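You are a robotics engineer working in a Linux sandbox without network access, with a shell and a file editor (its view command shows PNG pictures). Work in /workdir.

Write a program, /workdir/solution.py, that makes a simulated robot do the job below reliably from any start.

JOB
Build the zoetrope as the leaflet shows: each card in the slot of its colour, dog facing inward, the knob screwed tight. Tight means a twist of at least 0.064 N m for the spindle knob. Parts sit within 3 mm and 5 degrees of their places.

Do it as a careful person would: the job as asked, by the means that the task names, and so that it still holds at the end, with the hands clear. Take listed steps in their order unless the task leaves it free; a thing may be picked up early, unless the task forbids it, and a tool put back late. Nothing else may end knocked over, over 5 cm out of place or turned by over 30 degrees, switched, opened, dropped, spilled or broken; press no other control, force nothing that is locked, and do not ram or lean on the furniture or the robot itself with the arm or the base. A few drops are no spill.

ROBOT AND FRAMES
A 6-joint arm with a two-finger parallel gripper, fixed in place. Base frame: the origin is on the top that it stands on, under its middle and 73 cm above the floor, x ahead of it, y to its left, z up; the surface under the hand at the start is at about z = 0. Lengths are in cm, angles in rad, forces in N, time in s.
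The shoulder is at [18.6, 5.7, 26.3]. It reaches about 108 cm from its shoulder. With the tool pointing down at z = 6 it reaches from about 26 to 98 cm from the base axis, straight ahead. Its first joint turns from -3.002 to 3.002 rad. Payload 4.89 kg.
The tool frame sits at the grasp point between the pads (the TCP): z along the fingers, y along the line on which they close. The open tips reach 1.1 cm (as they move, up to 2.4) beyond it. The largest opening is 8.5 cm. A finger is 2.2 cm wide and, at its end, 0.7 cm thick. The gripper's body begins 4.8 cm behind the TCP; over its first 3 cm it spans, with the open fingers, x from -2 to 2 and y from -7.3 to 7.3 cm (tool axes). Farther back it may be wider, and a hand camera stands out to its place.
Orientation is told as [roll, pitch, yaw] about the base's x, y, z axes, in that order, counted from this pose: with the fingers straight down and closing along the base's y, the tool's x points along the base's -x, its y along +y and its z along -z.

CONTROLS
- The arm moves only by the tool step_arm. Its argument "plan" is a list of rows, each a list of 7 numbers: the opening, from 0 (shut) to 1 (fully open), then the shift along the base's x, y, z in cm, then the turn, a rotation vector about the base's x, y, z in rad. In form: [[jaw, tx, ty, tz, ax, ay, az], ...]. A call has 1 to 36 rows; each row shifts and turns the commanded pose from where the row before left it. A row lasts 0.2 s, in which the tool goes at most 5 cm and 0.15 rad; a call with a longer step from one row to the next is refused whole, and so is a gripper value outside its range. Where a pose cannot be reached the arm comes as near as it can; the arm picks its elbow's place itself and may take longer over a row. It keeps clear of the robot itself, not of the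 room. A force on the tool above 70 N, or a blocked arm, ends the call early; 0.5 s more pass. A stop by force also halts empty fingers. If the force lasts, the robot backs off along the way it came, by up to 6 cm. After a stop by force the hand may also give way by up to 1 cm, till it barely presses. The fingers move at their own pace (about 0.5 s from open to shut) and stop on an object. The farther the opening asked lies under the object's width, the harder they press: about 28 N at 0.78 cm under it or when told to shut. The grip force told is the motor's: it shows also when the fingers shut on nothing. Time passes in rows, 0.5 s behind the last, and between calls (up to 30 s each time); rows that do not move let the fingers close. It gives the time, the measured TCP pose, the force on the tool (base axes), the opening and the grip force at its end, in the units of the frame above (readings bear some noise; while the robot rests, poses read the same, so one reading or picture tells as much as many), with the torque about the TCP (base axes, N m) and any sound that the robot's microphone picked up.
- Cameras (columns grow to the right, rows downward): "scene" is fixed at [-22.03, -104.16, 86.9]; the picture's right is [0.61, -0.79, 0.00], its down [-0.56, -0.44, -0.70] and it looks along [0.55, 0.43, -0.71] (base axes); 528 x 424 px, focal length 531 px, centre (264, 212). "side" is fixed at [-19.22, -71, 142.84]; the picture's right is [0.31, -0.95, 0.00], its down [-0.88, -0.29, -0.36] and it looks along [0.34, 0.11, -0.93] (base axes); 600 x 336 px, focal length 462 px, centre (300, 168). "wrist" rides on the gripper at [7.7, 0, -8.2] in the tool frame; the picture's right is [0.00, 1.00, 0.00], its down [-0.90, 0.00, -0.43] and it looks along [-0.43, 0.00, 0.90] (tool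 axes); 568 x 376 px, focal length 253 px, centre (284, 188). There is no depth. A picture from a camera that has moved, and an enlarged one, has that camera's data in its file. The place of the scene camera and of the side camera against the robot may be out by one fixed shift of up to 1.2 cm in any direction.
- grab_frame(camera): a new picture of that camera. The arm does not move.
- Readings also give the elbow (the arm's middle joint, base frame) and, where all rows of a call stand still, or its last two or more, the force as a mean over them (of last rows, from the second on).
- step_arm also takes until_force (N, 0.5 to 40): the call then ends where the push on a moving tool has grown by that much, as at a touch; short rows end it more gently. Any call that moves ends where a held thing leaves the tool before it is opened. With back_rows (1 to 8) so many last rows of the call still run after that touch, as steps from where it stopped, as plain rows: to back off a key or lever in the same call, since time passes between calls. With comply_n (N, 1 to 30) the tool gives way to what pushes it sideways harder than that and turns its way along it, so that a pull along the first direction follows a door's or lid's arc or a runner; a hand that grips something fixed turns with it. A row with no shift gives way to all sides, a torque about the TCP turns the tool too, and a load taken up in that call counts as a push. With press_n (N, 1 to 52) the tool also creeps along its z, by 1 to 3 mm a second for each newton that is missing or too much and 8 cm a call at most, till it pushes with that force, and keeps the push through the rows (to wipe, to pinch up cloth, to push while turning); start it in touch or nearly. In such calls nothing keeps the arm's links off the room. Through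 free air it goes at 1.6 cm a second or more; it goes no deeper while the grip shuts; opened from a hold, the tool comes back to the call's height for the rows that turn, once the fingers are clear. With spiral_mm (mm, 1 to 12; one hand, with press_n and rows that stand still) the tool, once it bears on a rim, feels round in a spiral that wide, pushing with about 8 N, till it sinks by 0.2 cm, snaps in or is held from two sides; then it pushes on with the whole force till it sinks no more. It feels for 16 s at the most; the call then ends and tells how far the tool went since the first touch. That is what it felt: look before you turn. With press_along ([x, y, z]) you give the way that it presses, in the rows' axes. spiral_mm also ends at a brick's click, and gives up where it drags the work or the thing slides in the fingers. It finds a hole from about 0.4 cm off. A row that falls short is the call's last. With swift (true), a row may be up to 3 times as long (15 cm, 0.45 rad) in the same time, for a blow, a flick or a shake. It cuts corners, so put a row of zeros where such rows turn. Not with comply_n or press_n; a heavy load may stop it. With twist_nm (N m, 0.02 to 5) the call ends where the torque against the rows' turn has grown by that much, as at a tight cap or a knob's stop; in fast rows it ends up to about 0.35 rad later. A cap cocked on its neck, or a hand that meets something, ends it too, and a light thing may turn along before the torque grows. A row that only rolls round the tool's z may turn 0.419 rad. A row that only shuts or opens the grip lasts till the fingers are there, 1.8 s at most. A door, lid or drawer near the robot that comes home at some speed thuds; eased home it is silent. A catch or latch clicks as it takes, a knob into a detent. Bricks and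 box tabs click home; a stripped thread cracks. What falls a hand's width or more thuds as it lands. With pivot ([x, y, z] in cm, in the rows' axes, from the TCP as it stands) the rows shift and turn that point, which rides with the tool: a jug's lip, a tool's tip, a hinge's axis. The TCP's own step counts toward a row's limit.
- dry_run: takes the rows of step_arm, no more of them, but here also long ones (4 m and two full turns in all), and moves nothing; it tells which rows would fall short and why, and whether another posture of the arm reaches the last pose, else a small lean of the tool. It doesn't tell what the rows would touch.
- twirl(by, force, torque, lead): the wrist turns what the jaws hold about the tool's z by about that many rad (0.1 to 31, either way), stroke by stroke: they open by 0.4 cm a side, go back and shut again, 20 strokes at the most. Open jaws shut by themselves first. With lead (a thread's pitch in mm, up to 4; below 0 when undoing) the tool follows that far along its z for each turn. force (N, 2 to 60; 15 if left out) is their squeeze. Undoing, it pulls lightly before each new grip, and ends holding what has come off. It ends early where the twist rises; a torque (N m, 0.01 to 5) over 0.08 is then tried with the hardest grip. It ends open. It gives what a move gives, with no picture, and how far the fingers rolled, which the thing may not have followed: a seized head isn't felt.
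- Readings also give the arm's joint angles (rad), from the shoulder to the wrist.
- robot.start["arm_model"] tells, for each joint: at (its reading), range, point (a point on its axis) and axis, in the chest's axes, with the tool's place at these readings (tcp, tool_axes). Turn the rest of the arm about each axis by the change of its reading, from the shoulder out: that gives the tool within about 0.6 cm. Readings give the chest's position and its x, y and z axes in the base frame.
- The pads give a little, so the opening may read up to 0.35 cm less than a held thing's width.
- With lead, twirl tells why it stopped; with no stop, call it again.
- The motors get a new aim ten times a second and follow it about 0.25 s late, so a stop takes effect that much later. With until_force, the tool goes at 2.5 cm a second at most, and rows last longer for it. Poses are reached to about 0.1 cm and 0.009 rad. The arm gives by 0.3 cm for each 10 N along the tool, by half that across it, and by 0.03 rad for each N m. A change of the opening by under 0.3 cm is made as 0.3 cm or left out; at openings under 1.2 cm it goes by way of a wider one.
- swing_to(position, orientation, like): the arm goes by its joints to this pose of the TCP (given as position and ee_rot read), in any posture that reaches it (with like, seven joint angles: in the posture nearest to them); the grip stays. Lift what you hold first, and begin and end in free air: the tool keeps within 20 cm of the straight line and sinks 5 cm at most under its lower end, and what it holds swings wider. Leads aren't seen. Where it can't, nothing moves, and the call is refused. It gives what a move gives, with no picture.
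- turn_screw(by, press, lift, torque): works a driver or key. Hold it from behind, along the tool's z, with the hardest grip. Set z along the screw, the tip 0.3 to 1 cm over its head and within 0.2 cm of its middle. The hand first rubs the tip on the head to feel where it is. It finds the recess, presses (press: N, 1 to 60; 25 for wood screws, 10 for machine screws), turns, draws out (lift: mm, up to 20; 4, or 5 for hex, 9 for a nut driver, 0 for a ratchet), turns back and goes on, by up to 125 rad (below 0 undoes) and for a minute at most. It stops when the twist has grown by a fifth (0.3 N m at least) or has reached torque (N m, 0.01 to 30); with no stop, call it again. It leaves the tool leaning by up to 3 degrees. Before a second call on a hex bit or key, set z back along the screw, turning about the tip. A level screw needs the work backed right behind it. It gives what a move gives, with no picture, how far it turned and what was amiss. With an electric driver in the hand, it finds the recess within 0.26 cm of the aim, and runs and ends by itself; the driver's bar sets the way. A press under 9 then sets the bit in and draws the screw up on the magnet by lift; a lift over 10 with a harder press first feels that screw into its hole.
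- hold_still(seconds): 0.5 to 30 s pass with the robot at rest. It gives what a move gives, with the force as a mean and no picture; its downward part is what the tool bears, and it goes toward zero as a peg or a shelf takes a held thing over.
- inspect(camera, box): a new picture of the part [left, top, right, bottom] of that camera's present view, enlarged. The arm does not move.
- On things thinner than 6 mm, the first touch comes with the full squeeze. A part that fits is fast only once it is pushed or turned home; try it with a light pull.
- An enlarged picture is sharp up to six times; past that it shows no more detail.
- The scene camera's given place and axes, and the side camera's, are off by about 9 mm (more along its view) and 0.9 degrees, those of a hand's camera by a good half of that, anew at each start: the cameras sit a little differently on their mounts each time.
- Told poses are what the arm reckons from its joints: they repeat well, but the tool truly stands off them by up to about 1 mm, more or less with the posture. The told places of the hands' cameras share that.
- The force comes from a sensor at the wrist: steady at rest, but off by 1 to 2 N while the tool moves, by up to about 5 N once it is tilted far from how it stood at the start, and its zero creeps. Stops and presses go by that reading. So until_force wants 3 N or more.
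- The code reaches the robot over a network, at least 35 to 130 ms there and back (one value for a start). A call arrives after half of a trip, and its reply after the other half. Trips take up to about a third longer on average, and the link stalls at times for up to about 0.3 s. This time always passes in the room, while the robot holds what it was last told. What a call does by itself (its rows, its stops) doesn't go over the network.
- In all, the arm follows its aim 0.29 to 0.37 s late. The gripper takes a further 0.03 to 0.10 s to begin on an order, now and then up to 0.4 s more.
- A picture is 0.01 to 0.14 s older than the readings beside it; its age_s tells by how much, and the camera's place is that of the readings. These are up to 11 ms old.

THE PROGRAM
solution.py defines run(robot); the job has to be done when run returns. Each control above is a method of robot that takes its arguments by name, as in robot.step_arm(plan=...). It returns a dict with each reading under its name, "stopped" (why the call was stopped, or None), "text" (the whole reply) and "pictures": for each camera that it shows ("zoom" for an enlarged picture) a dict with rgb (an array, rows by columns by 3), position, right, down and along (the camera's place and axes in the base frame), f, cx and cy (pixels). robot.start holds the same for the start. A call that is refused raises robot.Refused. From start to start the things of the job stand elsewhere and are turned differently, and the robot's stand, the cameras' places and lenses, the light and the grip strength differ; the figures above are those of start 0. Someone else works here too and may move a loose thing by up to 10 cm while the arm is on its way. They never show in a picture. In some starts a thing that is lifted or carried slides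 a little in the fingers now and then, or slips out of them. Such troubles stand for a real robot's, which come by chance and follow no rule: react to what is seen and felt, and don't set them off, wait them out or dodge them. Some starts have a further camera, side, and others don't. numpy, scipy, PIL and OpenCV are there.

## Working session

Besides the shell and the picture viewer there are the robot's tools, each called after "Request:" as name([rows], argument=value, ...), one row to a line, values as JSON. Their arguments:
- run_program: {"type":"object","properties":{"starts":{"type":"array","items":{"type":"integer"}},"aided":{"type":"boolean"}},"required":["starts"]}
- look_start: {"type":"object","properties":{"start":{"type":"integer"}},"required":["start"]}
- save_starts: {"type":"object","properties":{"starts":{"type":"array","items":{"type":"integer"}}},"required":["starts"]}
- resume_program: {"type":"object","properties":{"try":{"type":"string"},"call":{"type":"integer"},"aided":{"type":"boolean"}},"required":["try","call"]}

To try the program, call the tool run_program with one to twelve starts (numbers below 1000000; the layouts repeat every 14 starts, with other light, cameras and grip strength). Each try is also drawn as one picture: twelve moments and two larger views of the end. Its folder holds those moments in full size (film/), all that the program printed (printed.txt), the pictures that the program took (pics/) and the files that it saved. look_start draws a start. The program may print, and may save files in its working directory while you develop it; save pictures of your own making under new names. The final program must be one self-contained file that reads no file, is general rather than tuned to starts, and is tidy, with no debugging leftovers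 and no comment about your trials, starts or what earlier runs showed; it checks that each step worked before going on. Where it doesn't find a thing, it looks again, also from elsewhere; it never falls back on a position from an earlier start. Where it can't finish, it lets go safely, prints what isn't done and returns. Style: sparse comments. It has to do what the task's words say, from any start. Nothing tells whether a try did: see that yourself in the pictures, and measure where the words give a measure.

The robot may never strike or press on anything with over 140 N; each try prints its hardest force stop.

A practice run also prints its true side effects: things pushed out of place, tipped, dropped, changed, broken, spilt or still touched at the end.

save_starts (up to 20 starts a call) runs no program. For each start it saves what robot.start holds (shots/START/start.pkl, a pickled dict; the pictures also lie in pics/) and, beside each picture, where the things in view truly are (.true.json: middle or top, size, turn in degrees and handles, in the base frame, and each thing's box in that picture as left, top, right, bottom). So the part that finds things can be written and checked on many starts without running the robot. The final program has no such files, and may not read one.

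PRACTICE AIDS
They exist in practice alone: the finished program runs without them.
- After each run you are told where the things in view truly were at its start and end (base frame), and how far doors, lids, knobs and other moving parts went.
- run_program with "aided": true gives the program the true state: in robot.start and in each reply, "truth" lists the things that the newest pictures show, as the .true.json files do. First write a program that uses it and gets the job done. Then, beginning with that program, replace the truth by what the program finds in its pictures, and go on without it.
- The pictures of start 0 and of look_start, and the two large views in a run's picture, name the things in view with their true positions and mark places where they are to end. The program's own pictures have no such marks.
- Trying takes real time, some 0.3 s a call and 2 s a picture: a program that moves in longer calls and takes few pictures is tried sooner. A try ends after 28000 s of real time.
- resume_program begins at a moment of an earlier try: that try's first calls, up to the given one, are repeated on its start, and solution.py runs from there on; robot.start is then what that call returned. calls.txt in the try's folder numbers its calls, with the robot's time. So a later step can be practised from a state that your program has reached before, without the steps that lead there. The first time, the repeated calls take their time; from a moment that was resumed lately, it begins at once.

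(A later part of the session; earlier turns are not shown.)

Request:
run_program(starts=[4], aided=true)

```text
start 4: the program ran to its end; ended at 363 s after 150 calls; force stops 0; side effects: none; picture: runs/007_start4/film.png
truly, at the start (base frame, cm): zoetrope foot middle [56.7, -14.7, 4.1], turned -78.0 degrees; picture card middle [40.8, -1.5, 5.5], turned -21.0 degrees; picture card middle [71.3, -23.8, 5.5], turned -29.0 degrees; picture card middle [35.0, 6.0, 5.5], turned -21.0 degrees; picture card middle [80.7, -23.3, 5.5], turned -29.0 degrees; picture card middle [33.3, 1.3, 5.5], turned -21.0 degrees; picture card middle [73.7, -19.4, 5.5], turned -29.0 degrees; picture card middle [78.3, -27.7, 5.5], turned -29.0 degrees; picture card middle [42.5, 3.2, 5.5], turned -21.0 degrees; slotted turntable middle [89.4, -44.3, 1.4], turned -74.0 degrees; rim ring middle [23.7, 15.5, 0.7], turned 52.0 degrees; bearing collar middle [71.9, -11.2, 0.9], turned -49.0 degrees; nylon washer middle [56.8, -37.2, 2.3], turned 135.0 degrees; nylon washer middle [60.8, -41.1, 2.3], turned 135.0 degrees; spindle knob middle [50.0, 10.5, 1.2], turned 114.0 degrees; peg block middle [58.8, -39.2, 1.3], turned -45.0 degrees
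truly, at the end (base frame, cm): zoetrope foot middle [56.4, -14.4, 4.1], turned -89.0 degrees; picture card middle [40.8, -1.5, 5.5], turned -21.0 degrees; picture card middle [71.3, -23.8, 5.5], turned -29.0 degrees; picture card middle [35.0, 6.0, 5.5], turned -21.0 degrees; picture card middle [80.7, -23.3, 5.5], turned -29.0 degrees; picture card middle [33.3, 1.3, 5.5], turned -21.0 degrees; picture card middle [73.7, -19.4, 5.5], turned -29.0 degrees; picture card middle [78.3, -27.7, 5.5], turned -29.0 degrees; picture card middle [42.5, 3.2, 5.5], turned -21.0 degrees; slotted turntable middle [56.4, -14.4, 5.5], turned -62.0 degrees; rim ring middle [23.7, 15.5, 0.7], turned 52.0 degrees; bearing collar middle [56.4, -14.5, 2.9], turned -63.0 degrees; nylon washer middle [56.4, -14.4, 4.0], turned 146.0 degrees; nylon washer middle [56.4, -14.5, 7.1], turned 155.0 degrees; spindle knob middle [56.4, -14.4, 8.5], turned 86.0 degrees; card rack middle [76.0, -23.5, 1.5], turned -29.0 degrees
0.9 -1.7  0.5] [-0.06, -0.14, 0.03]  []
   seat [ 56.67 -14.63   9.27] w 2.51 F [-0.6 -1.3  1.3] [0.16, -0.07, 0.0] stopped in row 6: the force on the tool changed by as much as was aske []
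   bottom [ 56.67 -14.59   7.2 ]
   truth [([56.6, -14.6, 4.0], 153.0, 0, [3.8, 4.1]), ([56.6, -14.6, 7.1], 163.0, 0, [6.9, 7.2])]
spindle knob [50.08 10.53  0.  ] 0.9722222222222222
   shut [50.04 10.53  3.08] w 2.94 F [-1.7 -0.9  0.2] [0.1, -0.19, 0.02]  []
   lifted [50.05 10.52 16.01] w 2.94 F [-0.8 -0.1 -1.3] [0.01, -0.09, 0.0]  []
   table [ 56.62 -14.56   4.15] 37.181644387057325 0.8264462809917356
   inhand [-0.05  0.04  0.04] [-0.   -0.87 -0.  ] 0.9021739130434783
   err [-0.02  0.02  0.01]
   enter [ 56.65 -14.62  11.18] w 2.94 F [-0.7 -0.6 -2.7] [0.04, -0.15, 0.02] stopped in row 7: the force on the tool changed by as much as was aske []
   bottom [ 56.61 -14.56   8.14]
AT KNOB
time_s: 265.0
position: [56.54, -14.61, 10.81]
ee_rot: [-0.014, -0.004, 3.117]
wrist_force: [-0.7, -0.3, 0.0]
mean force: [-0.45, -0.31, 0.01]
torque: [0.04, -0.11, 0.01]
width: 4.43
finger_force: 0.1
joint angles: [-0.543, 0.394, 0.0, 2.065, 2.45, 1.56, 2.623]
elbow: [20.3, -7.81, 65.52]
chest position: [0.01, -0.0, 26.31]
chest axes: [[1.0, 0.0, 0.0], [0.0, 1.0, 0.0], [0.0, 0.0, 1.0]]
fingers rolled: 18.326
strokes: 7
   truth [([56.5, -14.5, 8.9], 116.0, 0, [7.7, 10.1])]
time_s: 326.7
position: [56.5, -14.57, 10.56]
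ee_rot: [-0.007, 0.002, 3.107]
wrist_force: [-0.5, -0.3, 0.7]
mean force: [-0.28, -0.4, 0.72]
torque: [0.04, -0.05, 0.0]
width: 4.43
finger_force: 0.0
joint angles: [-0.543, 0.398, 0.0, 2.073, 2.47, 1.562, 2.634]
elbow: [20.4, -7.9, 65.5]
chest position: [0.01, -0.0, 26.31]
chest axes: [[1.0, 0.0, 0.0], [0.0, 1.0, 0.0], [0.0, 0.0, 1.0]]
fingers rolled: 15.708
strokes: 6
   truth [([56.5, -14.5, 8.6], -64.0, 0, [7.4, 9.8])]
time_s: 360.9
position: [56.36, -14.46, 10.49]
ee_rot: [0.014, 0.001, -0.593]
wrist_force: [-0.1, -0.6, -0.5]
mean force: [0.03, -0.61, -0.58]
torque: [0.09, 0.01, 0.01]
width: 4.43
finger_force: 0.0
joint angles: [-0.545, 0.396, 0.0, 2.079, 2.475, 1.557, 0.049]
elbow: [20.4, -7.9, 65.5]
chest position: [0.01, -0.0, 26.31]
chest axes: [[1.0, 0.0, 0.0], [0.0, 1.0, 0.0], [0.0, 0.0, 1.0]]
fingers rolled: 3.543
strokes: 4
stopped: the twist at the wrist rose to the torque asked for
   truth [([56.4, -14.4, 8.5], 86.0, 0, [7.3, 9.7])]
   table [ 56.63 -14.5    4.12] 30.890840142027173 0.3194444444444444
   truth [([56.4, -14.4, 5.5], -62.0, 0, [4.1, 6.9])]
```

```bash
cd /workdir; head -70 runs/007_start4/printed.txt
```

```text
cal [-6.06 -1.44  6.05 -0.01  0.01 -0.05 -0.21  0.12  0.04] 0.0074458597900073035 [ 56.68 -14.69   0.  ]
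bearing collar [ 71.94 -11.22   0.  ] 1.0
   shut [ 71.89 -11.24   2.65] w 2.23 F [-0.7 -0.5  0.4] [0.08, -0.11, 0.01]  []
   lifted [ 71.86 -11.24  16.08] w 2.23 F [ 0.5 -0.6 -0.8] [0.08, 0.06, -0.01]  []
   foot [ 56.66 -14.65   0.  ] 0.875
   inhand [-0.11  0.04  0.09] [0.   0.77 0.  ] 0.7938144329896907
   err [-0.02 -0.02 -0.04]
   enter [ 56.67 -14.71   9.9 ] w 2.23 F [-0.1 -1.  -0.1] [0.14, -0.01, 0.01]  []
   slide [ 56.66 -14.73   5.12] w 2.23 F [-0.4 -0.7  0. ] [0.1, -0.04, 0.01]  []
   seat [ 56.67 -14.73   4.64] w 2.23 F [-1.2 -0.8  1.4] [0.13, -0.13, 0.01] stopped in row 10: the force on the tool changed by as much as was ask []
   bottom [ 56.66 -14.67   2.08]
   truth [([56.7, -14.7, 2.9], -52.0, 0, [2.0, 3.8])]
nylon washer [ 56.86 -37.23   2.1 ] 0.9375
   shut [ 56.88 -37.25   4.21] w 2.6 F [-1.2 -0.2  0. ] [0.04, -0.16, 0.0]  []
   lifted [ 56.85 -37.2   16.04] w 2.6 F [-0.9 -0.2 -0.6] [0.01, -0.12, -0.01]  []
   foot [ 56.64 -14.66   0.  ] 0.875
   inhand [-0.    0.04  0.  ] [-0.   -0.01 -0.  ] 0.6753246753246753
   err [ 0.03  0.   -0.01]
   enter [ 56.71 -14.72   9.54] w 2.6 F [-0.8 -0.4  0.5] [0.05, -0.09, 0.0]  []
   slide [ 56.69 -14.72   6.4 ] w 2.6 F [-0.6  0.1 -0.1] [-0.03, -0.07, 0.02]  []
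   seat [ 56.67 -14.72   5.89] w 2.6 F [-0.5 -0.1  0.3] [0.02, -0.05, 0.02] stopped in row 8: the force on the tool changed by as much as was aske []
   bottom [ 56.66 -14.66   3.78]
   truth [([56.6, -14.6, 4.0], 153.0, 0, [3.8, 4.1]), ([60.8, -41.1, 2.3], 135.0, 0, [2.1, 2.4])]
table [ 89.45 -44.37   0.  ] 1.0 0.28220140231147905
[-0.658, 1.208, 0.0, 0.742, 2.234, 1.475, 2.84]
   down [ 88.79 -44.17   3.61] w 5.49 F [-0.9 -0.9  1. ] [0.14, -0.09, 0.06]  []
   shut [ 88.79 -44.17   3.62] w 2.76 F [-0.2 -0.4  0.8] [0.05, 0.0, 0.04]  []
   lift [ 88.75 -44.12   5.58] w 2.76 F [-0.8 -0.3 -0.8] [0.07, -0.08, 0.02]  []
   up [ 87.03 -43.16  17.02] w 2.76 F [-0.1 -0.4 -1.5] [0.06, -0.03, 0.01]  []
   inhand [-0.   -0.07  0.1 ] [-0.05  0.   -0.26] 1.0
   err [ 0.03 -0.01 -0.03]
   enter [ 55.94 -14.68  10.96] w 2.76 F [-0.8 -0.6 -0.7] [0.03, -0.12, 0.02]  []
   slide [ 55.99 -14.68   8.04] w 2.76 F [-0.2 -0.4 -1.1] [0.01, -0.05, 0.02]  []
   seat [ 55.96 -14.67   7.64] w 2.73 F [-0.4  0.3  1. ] [-0.08, -0.09, 0.0] stopped in row 10: the force on the tool changed by as much as was ask []
   bottom [ 56.64 -14.67   4.12]
   truth [([56.6, -14.6, 5.5], -53.0, 0, [4.1, 6.9])]
nylon washer [ 60.84 -41.18   2.1 ] 0.90625
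   shut [ 60.86 -41.21   4.17] w 2.6 F [-0.8 -0.5  0.2] [0.05, -0.1, 0.0]  []
   lifted [ 60.83 -41.18  16.01] w 2.6 F [-0.5 -0.4 -0.1] [0.03, -0.05, 0.0]  []
   table [ 56.62 -14.58   4.16] 37.258039901193854 0.8508771929824561
   inhand [0.02 0.04 0.  ] [-0.   -0.02 -0.  ] 0.918918918918919
   err [ 0.01 -0.01  0.04]
   enter [ 56.65 -14.6    9.44] w 2.51 F [ 0.8 -1.8  0.5] [-0.05, -0.14, 0.02]  []
   slide [ 56.65 -14.6    9.44] w 2.51 F [ 0.9 -1.7  0.5] [-0.06, -0.14, 0.03]  []
   seat [ 56.67 -14.63   9.27] w 2.51 F [-0.6 -1.3  1.3] [0.16, -0.07, 0.0] stopped in row 6: the force on the tool changed by as much as was aske []
   bottom [ 56.67 -14.59   7.2 ]
   truth [([56.6, -14.6, 4.0], 153.0, 0, [3.8, 4.1]), ([56.6, -14.6, 7.1], 163.0, 0, [6.9, 7.2])]
spindle knob [50.08 10.53  0.  ] 0.9722222222222222
   shut [50.04 10.53  3.08] w 2.94 F [-1.7 -0.9  0.2] [0.1, -0.19, 0.02]  []
   lifted [50.05 10.52 16.01] w 2.94 F [-0.8 -0.1 -1.3] [0.01, -0.09, 0.0]  []
   table [ 56.62 -14.56   4.15] 37.181644387057325 0.8264462809917356
   inhand [-0.05  0.04  0.04] [-0.   -0.87 -0.  ] 0.9021739130434783
   err [-0.02  0.02  0.01]
   enter [ 56.65 -14.62  11.18] w 2.94 F [-0.7 -0.6 -2.7] [0.04, -0.15, 0.02] stopped in row 7: the force on the tool changed by as much as was aske []
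   bottom [ 56.61 -14.56   8.14]
AT KNOB
time_s: 265.0
position: [56.54, -14.61, 10.81]
ee_rot: [-0.014, -0.004, 3.117]
wrist_force: [-0.7, -0.3, 0.0]
mean force: [-0.45, -0.31, 0.01]
torque: [0.04, -0.11, 0.01]
width: 4.43
finger_force: 0.1
joint angles: [-0.543, 0.394, 0.0, 2.065, 2.45, 1.56, 2.623]
elbow: [20.3, -7.81, 65.52]
chest position: [0.01, -0.0, 26.31]
chest axes: [[1.0, 0.0, 0.0], [0.0, 1.0, 0.0], [0.0, 0.0, 1.0]]
fingers rolled: 18.326
strokes: 7
```

```bash
cd /workdir && ls -la . src runs && cat src/a_base.py src/b_arm.py
```

```text
.:
total 72
drwxr-xr-x  7 agent agent  4096 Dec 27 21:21 .
drwxr-xr-x 22 root  root   4096 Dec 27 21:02 ..
-rw-r--r--  1 agent agent  2132 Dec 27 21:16 geoload.py
-rw-r--r--  1 agent agent   697 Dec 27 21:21 logload.py
-rw-r--r--  1 agent agent   625 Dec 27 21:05 mont.py
drwxr-xr-x  2 agent agent  4096 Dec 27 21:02 pics
drwxr-xr-x  8 agent agent  4096 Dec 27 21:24 runs
drwxr-xr-x 16 agent agent  4096 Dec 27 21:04 shots
-rw-r--r--  1 agent agent   601 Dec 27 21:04 show.py
-rw-r--r--  1 agent agent 28127 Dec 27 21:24 solution.py
drwxr-xr-x  2 agent agent  4096 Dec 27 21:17 src
drwxr-xr-x  3 agent agent  4096 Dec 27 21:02 start0

runs:
total 32
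drwxr-xr-x 8 agent agent 4096 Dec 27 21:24 .
drwxr-xr-x 7 agent agent 4096 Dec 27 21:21 ..
drwxr-xr-x 4 agent agent 4096 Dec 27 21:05 002_start0
drwxr-xr-x 4 agent agent 4096 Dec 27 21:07 003_start0
drwxr-xr-x 4 agent agent 4096 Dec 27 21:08 004_start0
drwxr-xr-x 4 agent agent 4096 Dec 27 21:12 005_start4
drwxr-xr-x 4 agent agent 4096 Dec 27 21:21 006_start4
drwxr-xr-x 4 agent agent 4096 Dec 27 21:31 007_start4

src:
total 48
drwxr-xr-x 2 agent agent 4096 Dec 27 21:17 .
drwxr-xr-x 7 agent agent 4096 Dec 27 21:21 ..
-rw-r--r-- 1 agent agent 4192 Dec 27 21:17 a_base.py
-rw-r--r-- 1 agent agent 6909 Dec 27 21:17 b_arm.py
-rw-r--r-- 1 agent agent 6554 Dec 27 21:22 c_fit.py
-rw-r--r-- 1 agent agent 4007 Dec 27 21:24 d_parts.py
-rw-r--r-- 1 agent agent 2172 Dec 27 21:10 x_geo.py
-rw-r--r-- 1 agent agent 6465 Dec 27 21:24 x_phys.py
"""Builds the running dog zoetrope. Lengths are in cm, angles in rad, in the robot's base frame."""
import math

import cv2
import numpy as np
from scipy.optimize import least_squares
from scipy.spatial.transform import Rotation

PI = math.pi
UP = np.array([0.0, 0.0, 1.0])
DOWN_POSE = np.diag([-1.0, 1.0, -1.0])
FULL_OPENING = 8.52


class Trouble(Exception):
    """A step did not work and may be tried again."""


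def vec(xy, z):
    return np.array([xy[0], xy[1], z], float)


def heading(a):
    return np.array([math.cos(a), math.sin(a)])


def bearing(v):
    return math.atan2(v[1], v[0])


def norm(v):
    return float(np.linalg.norm(v))


def wrap(a, period=2 * PI):
    return (a + period / 2) % period - period / 2


def turn(rotvec):
    return cv2.Rodrigues(np.asarray(rotvec, float))[0]


def rotvec(matrix):
    return Rotation.from_matrix(matrix).as_rotvec()


def attitude(yaw, lean=(0.0, 0.0)):
    """Tool axes for a yaw, with the fingertips then swung toward `lean` by its length."""
    return turn([lean[1], -lean[0], 0.0]) @ turn([0.0, 0.0, yaw]) @ DOWN_POSE


def yaw_and_lean(axes):
    z = axes[:, 2]
    lean = z[:2] / max(norm(z[:2]), 1e-9) * math.atan2(norm(z[:2]), -z[2])
    return bearing(-(turn([-lean[1], lean[0], 0.0]) @ axes)[:, 0]), lean


def tip_reach(opening):
    """How far the fingertips stand beyond the TCP at an opening."""
    return float(np.interp(opening, [0, 1.5, 3, 4.5, 6, 7.5, 8.5], [2.42, 2.41, 2.33, 2.16, 1.88, 1.47, 1.1]))


class Pose:
    def __init__(self, at, axes=None):
        self.at = np.array(at, float)
        self.axes = np.eye(3) if axes is None else axes

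    def world(self, points):
        return np.asarray(points, float) @ self.axes.T + self.at

    def local(self, points):
        return (np.asarray(points, float) - self.at) @ self.axes

    def __mul__(self, other):
        return Pose(self.world(other.at), self.axes @ other.axes)

    def inverse(self):
        return Pose(-self.at @ self.axes, self.axes.T)

    def nudged(self, d):
        """Shifted and turned along its own axes."""
        return self * Pose(d[:3], turn(d[3:6]))

    @property
    def yaw(self):
        return bearing(self.axes[:, 0])


def standing(xy, z=0.0, yaw=0.0):
    return Pose(vec(xy, z), turn(UP * yaw))


class View:
    """A picture with its camera."""

    def __init__(self, picture):
        self.rgb = picture["rgb"]
        self.f = float(picture["f"])
        self.centre = np.array([picture["cx"], picture["cy"]], float) - 0.5
        axes = Rotation.from_matrix(np.array([picture[k] for k in ("right", "down", "along")]).T).as_matrix()
        self.eye = Pose(picture["position"], axes)
        self.tool = None
        self.size = np.array(self.rgb.shape[1::-1])
        self.smooth = cv2.GaussianBlur(self.rgb.astype(np.float32), (0, 0), 0.8)
        self.cover = np.zeros(self.rgb.shape[:2], np.uint8)

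    def project(self, points):
        q = self.eye.local(points)
        return self.centre + self.f * q[..., :2] / np.maximum(q[..., 2:], 1e-3)

    def on_level(self, pixels, z):
        q = (np.asarray(pixels, float) - self.centre) / self.f
        ray = np.concatenate([q, np.ones_like(q[..., :1])], -1) @ self.eye.axes.T
        return self.eye.at + ray * (z - self.eye.at[2]) / np.minimum(ray[..., 2:], -1e-3)

    def scale(self, point):
        """Pixels per cm at a point."""
        return self.f / max(self.eye.local(point)[2], 1e-3)

    def block(self, corners):
        """Marks a convex body as standing in the way."""
        hull = cv2.convexHull(np.clip(self.project(corners), -2e4, 2e4).round().astype(np.int32))
        cv2.fillConvexPoly(self.cover, hull, 1)

    def shows(self, pixels, margin=1):
        p = np.clip(pixels.round(), 0, self.size - 1).astype(int)
        inside = np.all((pixels >= margin) & (pixels <= self.size - 1 - margin), -1)
        return inside & (self.cover[p[..., 1], p[..., 0]] == 0)

    def sample(self, pixels):
        grid = np.asarray(pixels, np.float32).reshape(len(pixels), -1, 2)
        colours = cv2.remap(self.smooth, grid, None, cv2.INTER_LINEAR, borderMode=cv2.BORDER_REPLICATE)
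        return colours.reshape(*np.shape(pixels)[:-1], 3)


def box(x, y, z):
    return np.array([[a, b, c] for a in x for b in y for c in z], float)


def drum(radius, z0, z1):
    return np.array([vec(radius * heading(a), z) for a in np.arange(16) * PI / 8 for z in (z0, z1)])


def finger_bodies(opening):
    """Convex pieces, in tool axes, that enclose the two fingers."""
    tip, gap = tip_reach(opening), opening / 2
    pad = box((-1.2, 1.2), (gap - 0.05, gap + 0.85), (tip + 0.08, tip - 3.9))
    joint = np.vstack([box((-0.9, 0.9), (gap + 0.5, gap + 1.5), (tip - 0.8,)),
                       box((-1.5, 1.5), (gap + 0.2, gap + 2.6), (tip - 4.0,))])
    link = np.vstack([box((-2.0, 2.0), (gap - 0.1, gap + 3.2), (tip - 4.0,)), box((-2.1, 2.1), (0.0, 7.4), (-6.0,))])
    return [body * [1, side, 1] for body in (pad, joint, link) for side in (1, -1)]


class Arm:
    """Motion and pictures."""

    def __init__(self, robot):
        self.robot = robot
        model = robot.start["arm_model"]
        self.axis = np.array(model["point"][0][:2]) + robot.start["chest position"][:2]
        self.offset = abs(float((np.array(model["tcp"]) - model["point"][0]) @ model["axis"][1]))
        self.roll_limit = min(np.abs(model["range"][-1])) - 0.1
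        self.opening = FULL_OPENING
        self.aim = Pose([0.0, 0.0, -100.0])
        self.note(robot.start)
        self.lens = View(robot.start["pictures"]["wrist"])
        self.mount = self.tool.inverse() * self.lens.eye

    def note(self, reply):
        self.reply = reply
        self.tool = Pose(reply["position"], Rotation.from_euler("xyz", reply["ee_rot"]).as_matrix() @ DOWN_POSE)
        self.width = reply["width"]
        self.force = np.array(reply["wrist_force"], float)
        astray = norm(self.tool.at - self.aim.at) > 0.13 or norm(rotvec(self.tool.axes @ self.aim.axes.T)) > 0.008
        if astray or reply["stopped"]:
            self.aim = self.tool
        return reply

    def posture(self):
        """The aimed yaw, unwrapped by the wrist joint, and lean."""
        yaw, lean = yaw_and_lean(self.aim.axes)
        joints = self.reply["joint angles"]
        rough = joints[0] - joints[-1]
        return rough + wrap(yaw - rough), lean

    def mid_yaw(self, xy):
        """The yaw at which the wrist joint is in the middle of its range."""
        d = np.asarray(xy[:2]) - self.axis
        return bearing(d) - math.asin(min(1.0, self.offset / norm(d)))

    def roll(self, xy, yaw):
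        return wrap(yaw - self.mid_yaw(xy))

    def radius(self, xy):
        return norm(np.asarray(xy[:2]) - self.axis)

    def outward(self, xy):
        return (np.asarray(xy[:2]) - self.axis) / self.radius(xy)

    def follow(self, poses, **options):
        """Runs through tool poses; tells whether the last one was reached unhindered."""
        for i in range(0, len(poses), 36):
            plan = []
            for pose in poses[i:i + 36]:
                shift, spin = pose.at - self.aim.at, rotvec(pose.axes @ self.aim.axes.T)
                plan.append([self.opening / FULL_OPENING, *map(float, shift), *map(float, spin)])
                self.aim = pose
            self.note(self.robot.step_arm(plan=plan, **options))
            if self.reply["stopped"] or norm(self.tool.at - pose.at) > 0.8:
                return False
        return norm(rotvec(self.tool.axes @ pose.axes.T)) < 0.05

    def path(self, goal, step):
        """Poses to a goal, within the wrist's range and round the robot's column."""
        yaw0, lean0 = self.posture()
        yaw, lean = yaw_and_lean(goal.axes)
        limit = self.roll_limit + 0.04
        yaw = self.mid_yaw(goal.at) + float(np.clip(self.roll(goal.at, yaw), -limit, limit))
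        roll0, roll = yaw0 - self.mid_yaw(self.aim.at), yaw - self.mid_yaw(goal.at)
        nearest = min(self.radius(self.aim.at), self.radius(goal.at), 34.0)
        for n in range(1, 400):
            poses = [self.aim]
            for t in np.arange(1, n + 1) / n:
                p = self.aim.at + (goal.at - self.aim.at) * t
                p[:2] = self.axis + self.outward(p) * max(self.radius(p), nearest)
                poses.append(Pose(p, attitude(self.mid_yaw(p) + roll0 + (roll - roll0) * t, lean0 + (lean - lean0) * t)))
            if abs(roll - roll0) < 0.2 * n and all(norm(b.at - a.at) <= step and np.trace(b.axes @ a.axes.T) > 2.982
                                                   for a, b in zip(poses, poses[1:])):
                break
        return poses[1:]

    def move(self, goal, step=4.0, **options):
        poses = self.path(goal, step)
        return self.follow(poses + poses[-1:], **options)

    def go(self, goal, step=4.0):
        if not self.move(goal, step):
            raise Trouble(f"the arm did not get to {np.round(goal.at, 1)} ({self.reply['stopped'] or 'out of reach'})")

    def trim(self, goal):
        """Creeps up on a pose through the play of the joints."""
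        self.go(goal, 2.0)
        for _ in range(5):
            error, twist = goal.at - self.tool.at, rotvec(goal.axes @ self.tool.axes.T)
            if norm(error[:2]) < 0.04 and abs(error[2]) < 0.08 and norm(twist) < 0.005:
                break
            self.follow([Pose(self.aim.at + 0.7 * error, turn(0.7 * twist) @ self.aim.axes)] * 2)

    def shift(self, d, step=2.0, **options):
        n = max(1, math.ceil(norm(d) / step))
        return self.follow([Pose(self.aim.at + np.array(d) * k / n, self.aim.axes) for k in range(1, n + 1)], **options)

    def sink(self, z, step=0.5, force=5.0):
        """Lowers the TCP to a height; tells whether nothing was met."""
        return self.shift(UP * (z - self.tool.at[2]), step, until_force=force)

    def rise(self, z, step=3.0):
        return self.tool.at[2] >= z - 0.1 or self.shift(UP * (z - self.tool.at[2]), step)

    def jaws(self, opening):
        self.opening = float(np.clip(opening, 0, FULL_OPENING))
        self.follow([self.aim] * 3)
        return self.width

    def look(self, points=None):
        """A wrist picture, enlarged onto the given points, with the fingers masked."""
        lens = self.lens
        lens.eye = self.tool * self.mount
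        half = lens.size / 2
        if points is not None:
            pixels = np.clip(lens.project(points), 0, lens.size)
            low, high = pixels.min(0), pixels.max(0)
            half = half * np.clip(((high - low) / lens.size).max(), 1 / 6, 1)
        if half[0] > 0.47 * lens.size[0]:
            view = View(self.robot.grab_frame(camera="wrist")["pictures"]["wrist"])
        else:
            middle = np.clip((low + high) / 2, half, lens.size - half)
            frame = [int(round(v)) for v in (*(middle - half), *(middle + half))]
            view = View(self.robot.inspect(camera="wrist", box=frame)["pictures"]["zoom"])
        view.tool, view.eye = self.tool, lens.eye
        for body in finger_bodies(self.width):
            view.block(self.tool.world(body))
        return view
```

```bash
cd /workdir && cat src/c_fit.py src/d_parts.py
```

```text
def fall(strips, kind):
    """How strongly the colour changes from a part to its outside along strips across its edge."""
    def drop(level):
        return (level[:, :-4] + level[:, 1:-3] - level[:, 3:-1] - level[:, 4:]) / 2

    r, g, b = np.moveaxis(strips, -1, 0)
    total = r + g + b + 20
    if kind == "red":
        return drop((r - g) / total)
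    if kind == "brass":
        return drop((0.65 * r + 0.35 * g - b) / total)
    if kind == "white":
        return drop(0.25 * np.log(b + 12))
    if kind == "any":
        return 0.25 * np.linalg.norm(drop(np.log(strips + 25)), axis=-1)
    half = strips.shape[1] // 2
    inner, outer = np.median(strips[:, :half], (0, 1)), np.median(strips[:, half:], (0, 1))
    return drop(strips @ (inner - outer)) * 2 / (norm(inner - outer) * (inner + outer).sum() + 1e-6)


def circle(radius, z, kind, inward=False, count=72):
    a = np.arange(count) * 2 * PI / count
    out = np.stack([np.cos(a), np.sin(a), 0 * a], 1)
    return out * radius + UP * z, np.cross(UP, out), -out if inward else out, kind


def segment(a, b, outward, kind, count=10):
    points = np.linspace(a, b, count)
    return points, np.tile(np.subtract(b, a) / norm(np.subtract(b, a)), (count, 1)), np.tile(outward, (count, 1)), kind


def silhouette(profile, eye, kind, inward=False, count=72):
    """The rim of a turned part as seen from `eye`; the profile lists (radius, height)."""
    out, along, _, _ = circle(1.0, 0.0, kind, count=count)
    profile = np.array(profile, float)
    rings = out[:, None] * profile[:, :1] + UP * profile[:, 1:]
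    normal = np.cross(along[:, None], rings - eye)
    normal /= np.linalg.norm(normal, axis=-1, keepdims=True)
    normal *= np.sign(np.sum(normal * out[:, None], -1, keepdims=True)) * (-1 if inward else 1)
    overhang = np.einsum("aik,aijk->aij", normal, rings[:, None] - rings[:, :, None]).max(-1)
    pick = np.arange(count), overhang.argmin(1)
    return rings[pick], along, normal[pick], kind


def trace(view, pose, outline, reach):
    """Looks for each edge of an outline within `reach`; gives points, pixels found, normals and the number sought."""
    found, sought = [(np.zeros((0, 3)), np.zeros((0, 2)), np.zeros((0, 2)))], 0
    for points, along, outward, kind in outline:
        world = pose.world(points)
        pixels = view.project(world)
        keep = view.shows(pixels, 3)
        if not keep.any():
            continue
        points, world, pixels = points[keep], world[keep], pixels[keep]
        tangent = view.project(world + 0.01 * along[keep] @ pose.axes.T) - pixels
        tangent /= np.linalg.norm(tangent, axis=1, keepdims=True) + 1e-12
        normal = tangent[:, ::-1] * [1, -1]
        normal *= np.sign(np.sum(normal * (view.project(world + 0.01 * outward[keep] @ pose.axes.T) - pixels), 1))[:, None]
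        span = max(reach * view.scale(world.mean(0)), 2.5)
        steps = np.arange(-math.ceil(span) - 3, math.ceil(span) + 4)
        strip = view.sample(pixels[:, None, None] + steps[:, None, None] * normal[:, None, None]
                            + np.arange(-2, 3)[:, None] * tangent[:, None, None]).mean(2)
        change = fall(strip, kind)
        steps = steps[2:-2]
        best = (change * (1 - 0.4 * (steps / steps[-1]) ** 2))[:, 1:-1].argmax(1) + 1
        before, peak, after = (change[np.arange(len(best)), best + k] for k in (-1, 0, 1))
        offset = steps[best] + np.clip((before - after) / np.minimum(2 * (before + after - 2 * peak), -1e-9), -1, 1)
        good = (peak > 0.03) & (np.abs(offset) < steps[-1] - 0.5)
        found.append((points[good], (pixels + offset[:, None] * normal)[good], normal[good]))
        sought += len(pixels)
    return (*(np.concatenate(part) for part in zip(*found)), sought)


def solve(misfit, start, spread, tolerance):
    """Robust Gauss-Newton; `spread` is each unknown's prior deviation from zero, 0 to hold it."""
    x, spread = np.array(start, float), np.array(spread, float)
    free = np.flatnonzero(spread)
    for _ in range(6):
        r = misfit(x) / tolerance
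        jacobian = np.stack([(misfit(x + 1e-4 * np.eye(len(x))[i]) / tolerance - r) / 1e-4 for i in free], 1)
        weighted = jacobian.T / (1 + r ** 2) ** 1.5
        x[free] -= np.linalg.solve(weighted @ jacobian + np.diag(spread[free] ** -2.0),
                                   weighted @ r + x[free] * spread[free] ** -2.0)
    return x


def edge_misfit(view, pose, marks):
    points, pixels, normals, _ = marks
    return np.sum((view.project(pose.world(points)) - pixels) * normals, 1) / view.scale(pose.at)


def fit(views, shape, guess, spread, reaches):
    """Fits a shape's edges in pictures; gives its pose and the share of the edges that agree."""
    x, pose = np.zeros(6), guess
    for reach in reaches:
        marks = [trace(v, pose, shape(pose.local(v.eye.at)), reach) for v in views]
        if sum(len(m[0]) for m in marks) < 8:
            return guess, 0.0

        def misfit(d):
            moved = guess.nudged(d)
            return np.concatenate([edge_misfit(v, moved, m) for v, m in zip(views, marks)])

        x = solve(misfit, x, spread, max(reach / 3, 0.02))
        pose = guess.nudged(x)
    limit = max(0.04, 1.2 / views[0].scale(pose.at))
    return pose, float(np.sum(np.abs(misfit(x)) < limit)) / sum(m[3] for m in marks)


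def likeliest(view, shape, poses):
    """Of many poses, the one whose outline runs best along edges of the picture."""
    middle = poses[len(poses) // 2]
    outline = shape(middle.local(view.eye.at))
    points, along = (np.concatenate([edge[k] for edge in outline]) for k in (0, 1))
    blur = max(1.0, 0.035 * view.scale(middle.at))
    shades = cv2.GaussianBlur(np.log(view.smooth + 25), (0, 0), blur)
    slopes = [cv2.Sobel(shades, cv2.CV_32F, *d) * blur / 8 for d in ((1, 0), (0, 1))]
    at, axes = np.array([p.at for p in poses]), np.array([p.axes for p in poses])
    pixels, ahead = (view.project(np.einsum("pij,nj->pni", axes, q) + at[:, None]) for q in (points, points + 0.01 * along))
    tangent = (ahead - pixels) / (np.linalg.norm(ahead - pixels, axis=-1, keepdims=True) + 1e-12)
    du, dv = (cv2.remap(s, pixels.astype(np.float32), None, cv2.INTER_LINEAR) for s in slopes)
    across = np.linalg.norm(du * tangent[..., 1:] - dv * tangent[..., :1], axis=-1)
    astray = np.linalg.norm(du * tangent[..., :1] + dv * tangent[..., 1:], axis=-1)
    strength = np.maximum(across - 2 * astray, 0)
    score = np.where(view.shows(pixels), strength / (strength + 0.06), 0.15).mean(1)
    return poses[int(score.argmax())]


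SPINDLE_TOP = 8.2
THREAD_PITCH_MM = 1.25
SLOT_RADIUS, SLOT_FLOOR, SLOT_TOP = 6.79, 0.6, 2.0
CARD_HALF, CARD_THICK, CARD_TALL, CARD_BAND = 2.5, 0.3, 7.8, 1.3


def foot_shape(eye):
    return [silhouette([(6.29, 0.15), (6.36, 1.1)], eye, "red")]


def collar_shape(eye):
    return [silhouette([(1.195, 0.03), (1.195, 1.8)], eye, "brass")]


def knob_shape(eye):
    return [silhouette([(1.11, 0.0), (1.475, 1.15), (1.475, 2.175), (1.09, 2.4)], eye, "brass")]


def near_collar_shape(eye):
    return collar_shape(eye) + [circle(1.195, 1.8, "any", count=36), circle(0.513, 1.8, "any", count=28)]


def near_knob_shape(eye):
    return knob_shape(eye) + [circle(1.09, 2.39, "any", count=40)]


def washer_shape(eye):
    return [silhouette([(1.3, 0.0), (1.3, 0.3)], eye, "white"), silhouette([(0.432, 0.06), (0.432, 0.27)], eye, "white", True, 24)]


def ring_shape(eye):
    return [silhouette([(8.09, 0.0), (8.09, 1.3)], eye, "red"), silhouette([(6.31, 0.72), (6.26, 1.24)], eye, "red", True)]


def sector(k):
    return standing((0, 0), 0.62, -k * PI / 4)


def sector_shape(eye):
    edges, slope = [], math.tan(PI / 8)
    for k in range(8):
        s = sector(k)
        edges.append(segment(s.world([3.6, -1.1, 0]), s.world([3.6, 1.1, 0]), -s.axes[:, 0], "step", 8))
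        for side in (1, -1):
            ends = [s.world([x, side * (x * slope - 0.2), 0]) for x in (3.8, 4.9)]
            edges.append(segment(*ends, side * s.axes[:, 1], "step", 5))
    return edges


def turntable_shape(eye):
    return [silhouette([(7.92, 0.0), (7.93, 1.95)], eye, "red")]


def slot(k):
    """Where card k stands on the turntable; a card's y axis leaves its picture side."""
    return standing(SLOT_RADIUS * heading(-k * PI / 4), SLOT_FLOOR, PI / 2 - k * PI / 4)


def box_outline(low, high, eye, kind):
    """The edges of a box that bound it as seen from `eye`."""
    edges, bounds = [], np.array([low, high], float)
    for i in range(3):
        j, k = (i + 1) % 3, (i + 2) % 3
        for a in (0, 1):
            for b in (0, 1):
                corner, out = bounds[0].copy(), np.zeros(3)
                corner[j], corner[k], out[j], out[k] = bounds[a, j], bounds[b, k], 2 * a - 1, 2 * b - 1
                facing = (eye - corner) * out
                if facing[j] * facing[k] < 0:
                    way = np.eye(3)[i] * (bounds[1, i] - bounds[0, i])
                    normal = np.cross(way, corner - eye)
                    normal *= np.sign(normal @ out) / norm(normal)
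                    inset = min(0.3, 0.12 / norm(way))
                    count = int(np.clip(norm(way) * 3, 3, 14))
                    edges.append(segment(corner + inset * way, corner + (1 - inset) * way, normal, kind, count))
    return edges


def band_shape(eye):
    return box_outline((-CARD_HALF, -CARD_THICK / 2, CARD_TALL - CARD_BAND), (CARD_HALF, CARD_THICK / 2, CARD_TALL), eye, "step")


def held_card_shape(eye):
    half, x = CARD_THICK / 2, math.copysign(CARD_HALF, eye[0])
    across = [segment([x, -0.07, z], [x, 0.07, z], UP, "any", 5) for z in (0.0, CARD_TALL - CARD_BAND, CARD_TALL)]
    return box_outline((-CARD_HALF, -half, 0.0), (CARD_HALF, half, CARD_TALL), eye, "any") + across


class Part:
    """A round part; `tips` is where the fingertips go, above its underside."""

    def __init__(self, name, shape, held_shape, radius, tall, tips, rest=0.0):
        self.name, self.shape, self.held_shape = name, shape, held_shape
        self.radius, self.tall, self.tips, self.rest = radius, tall, tips, rest


FOOT = Part("foot", foot_shape, None, 6.4, 1.2, None)
COLLAR = Part("collar", collar_shape, near_collar_shape, 1.2, 1.8, 0.3)
WASHER = Part("washer", washer_shape, washer_shape, 1.3, 0.3, -0.25, 2.1)
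TURNTABLE = Part("turntable", turntable_shape, sector_shape, 7.95, 2.0, 1.0)
KNOB = Part("knob", knob_shape, near_knob_shape, 1.5, 2.4, 0.8)
RING = Part("ring", ring_shape, ring_shape, 8.1, 1.3, 0.2)
FOOT_TOP, COLLAR_TOP, TURNTABLE_SEAT, HUB_TOP, KNOB_SEAT = 2.0, 3.8, 4.1, 6.9, 7.2
```

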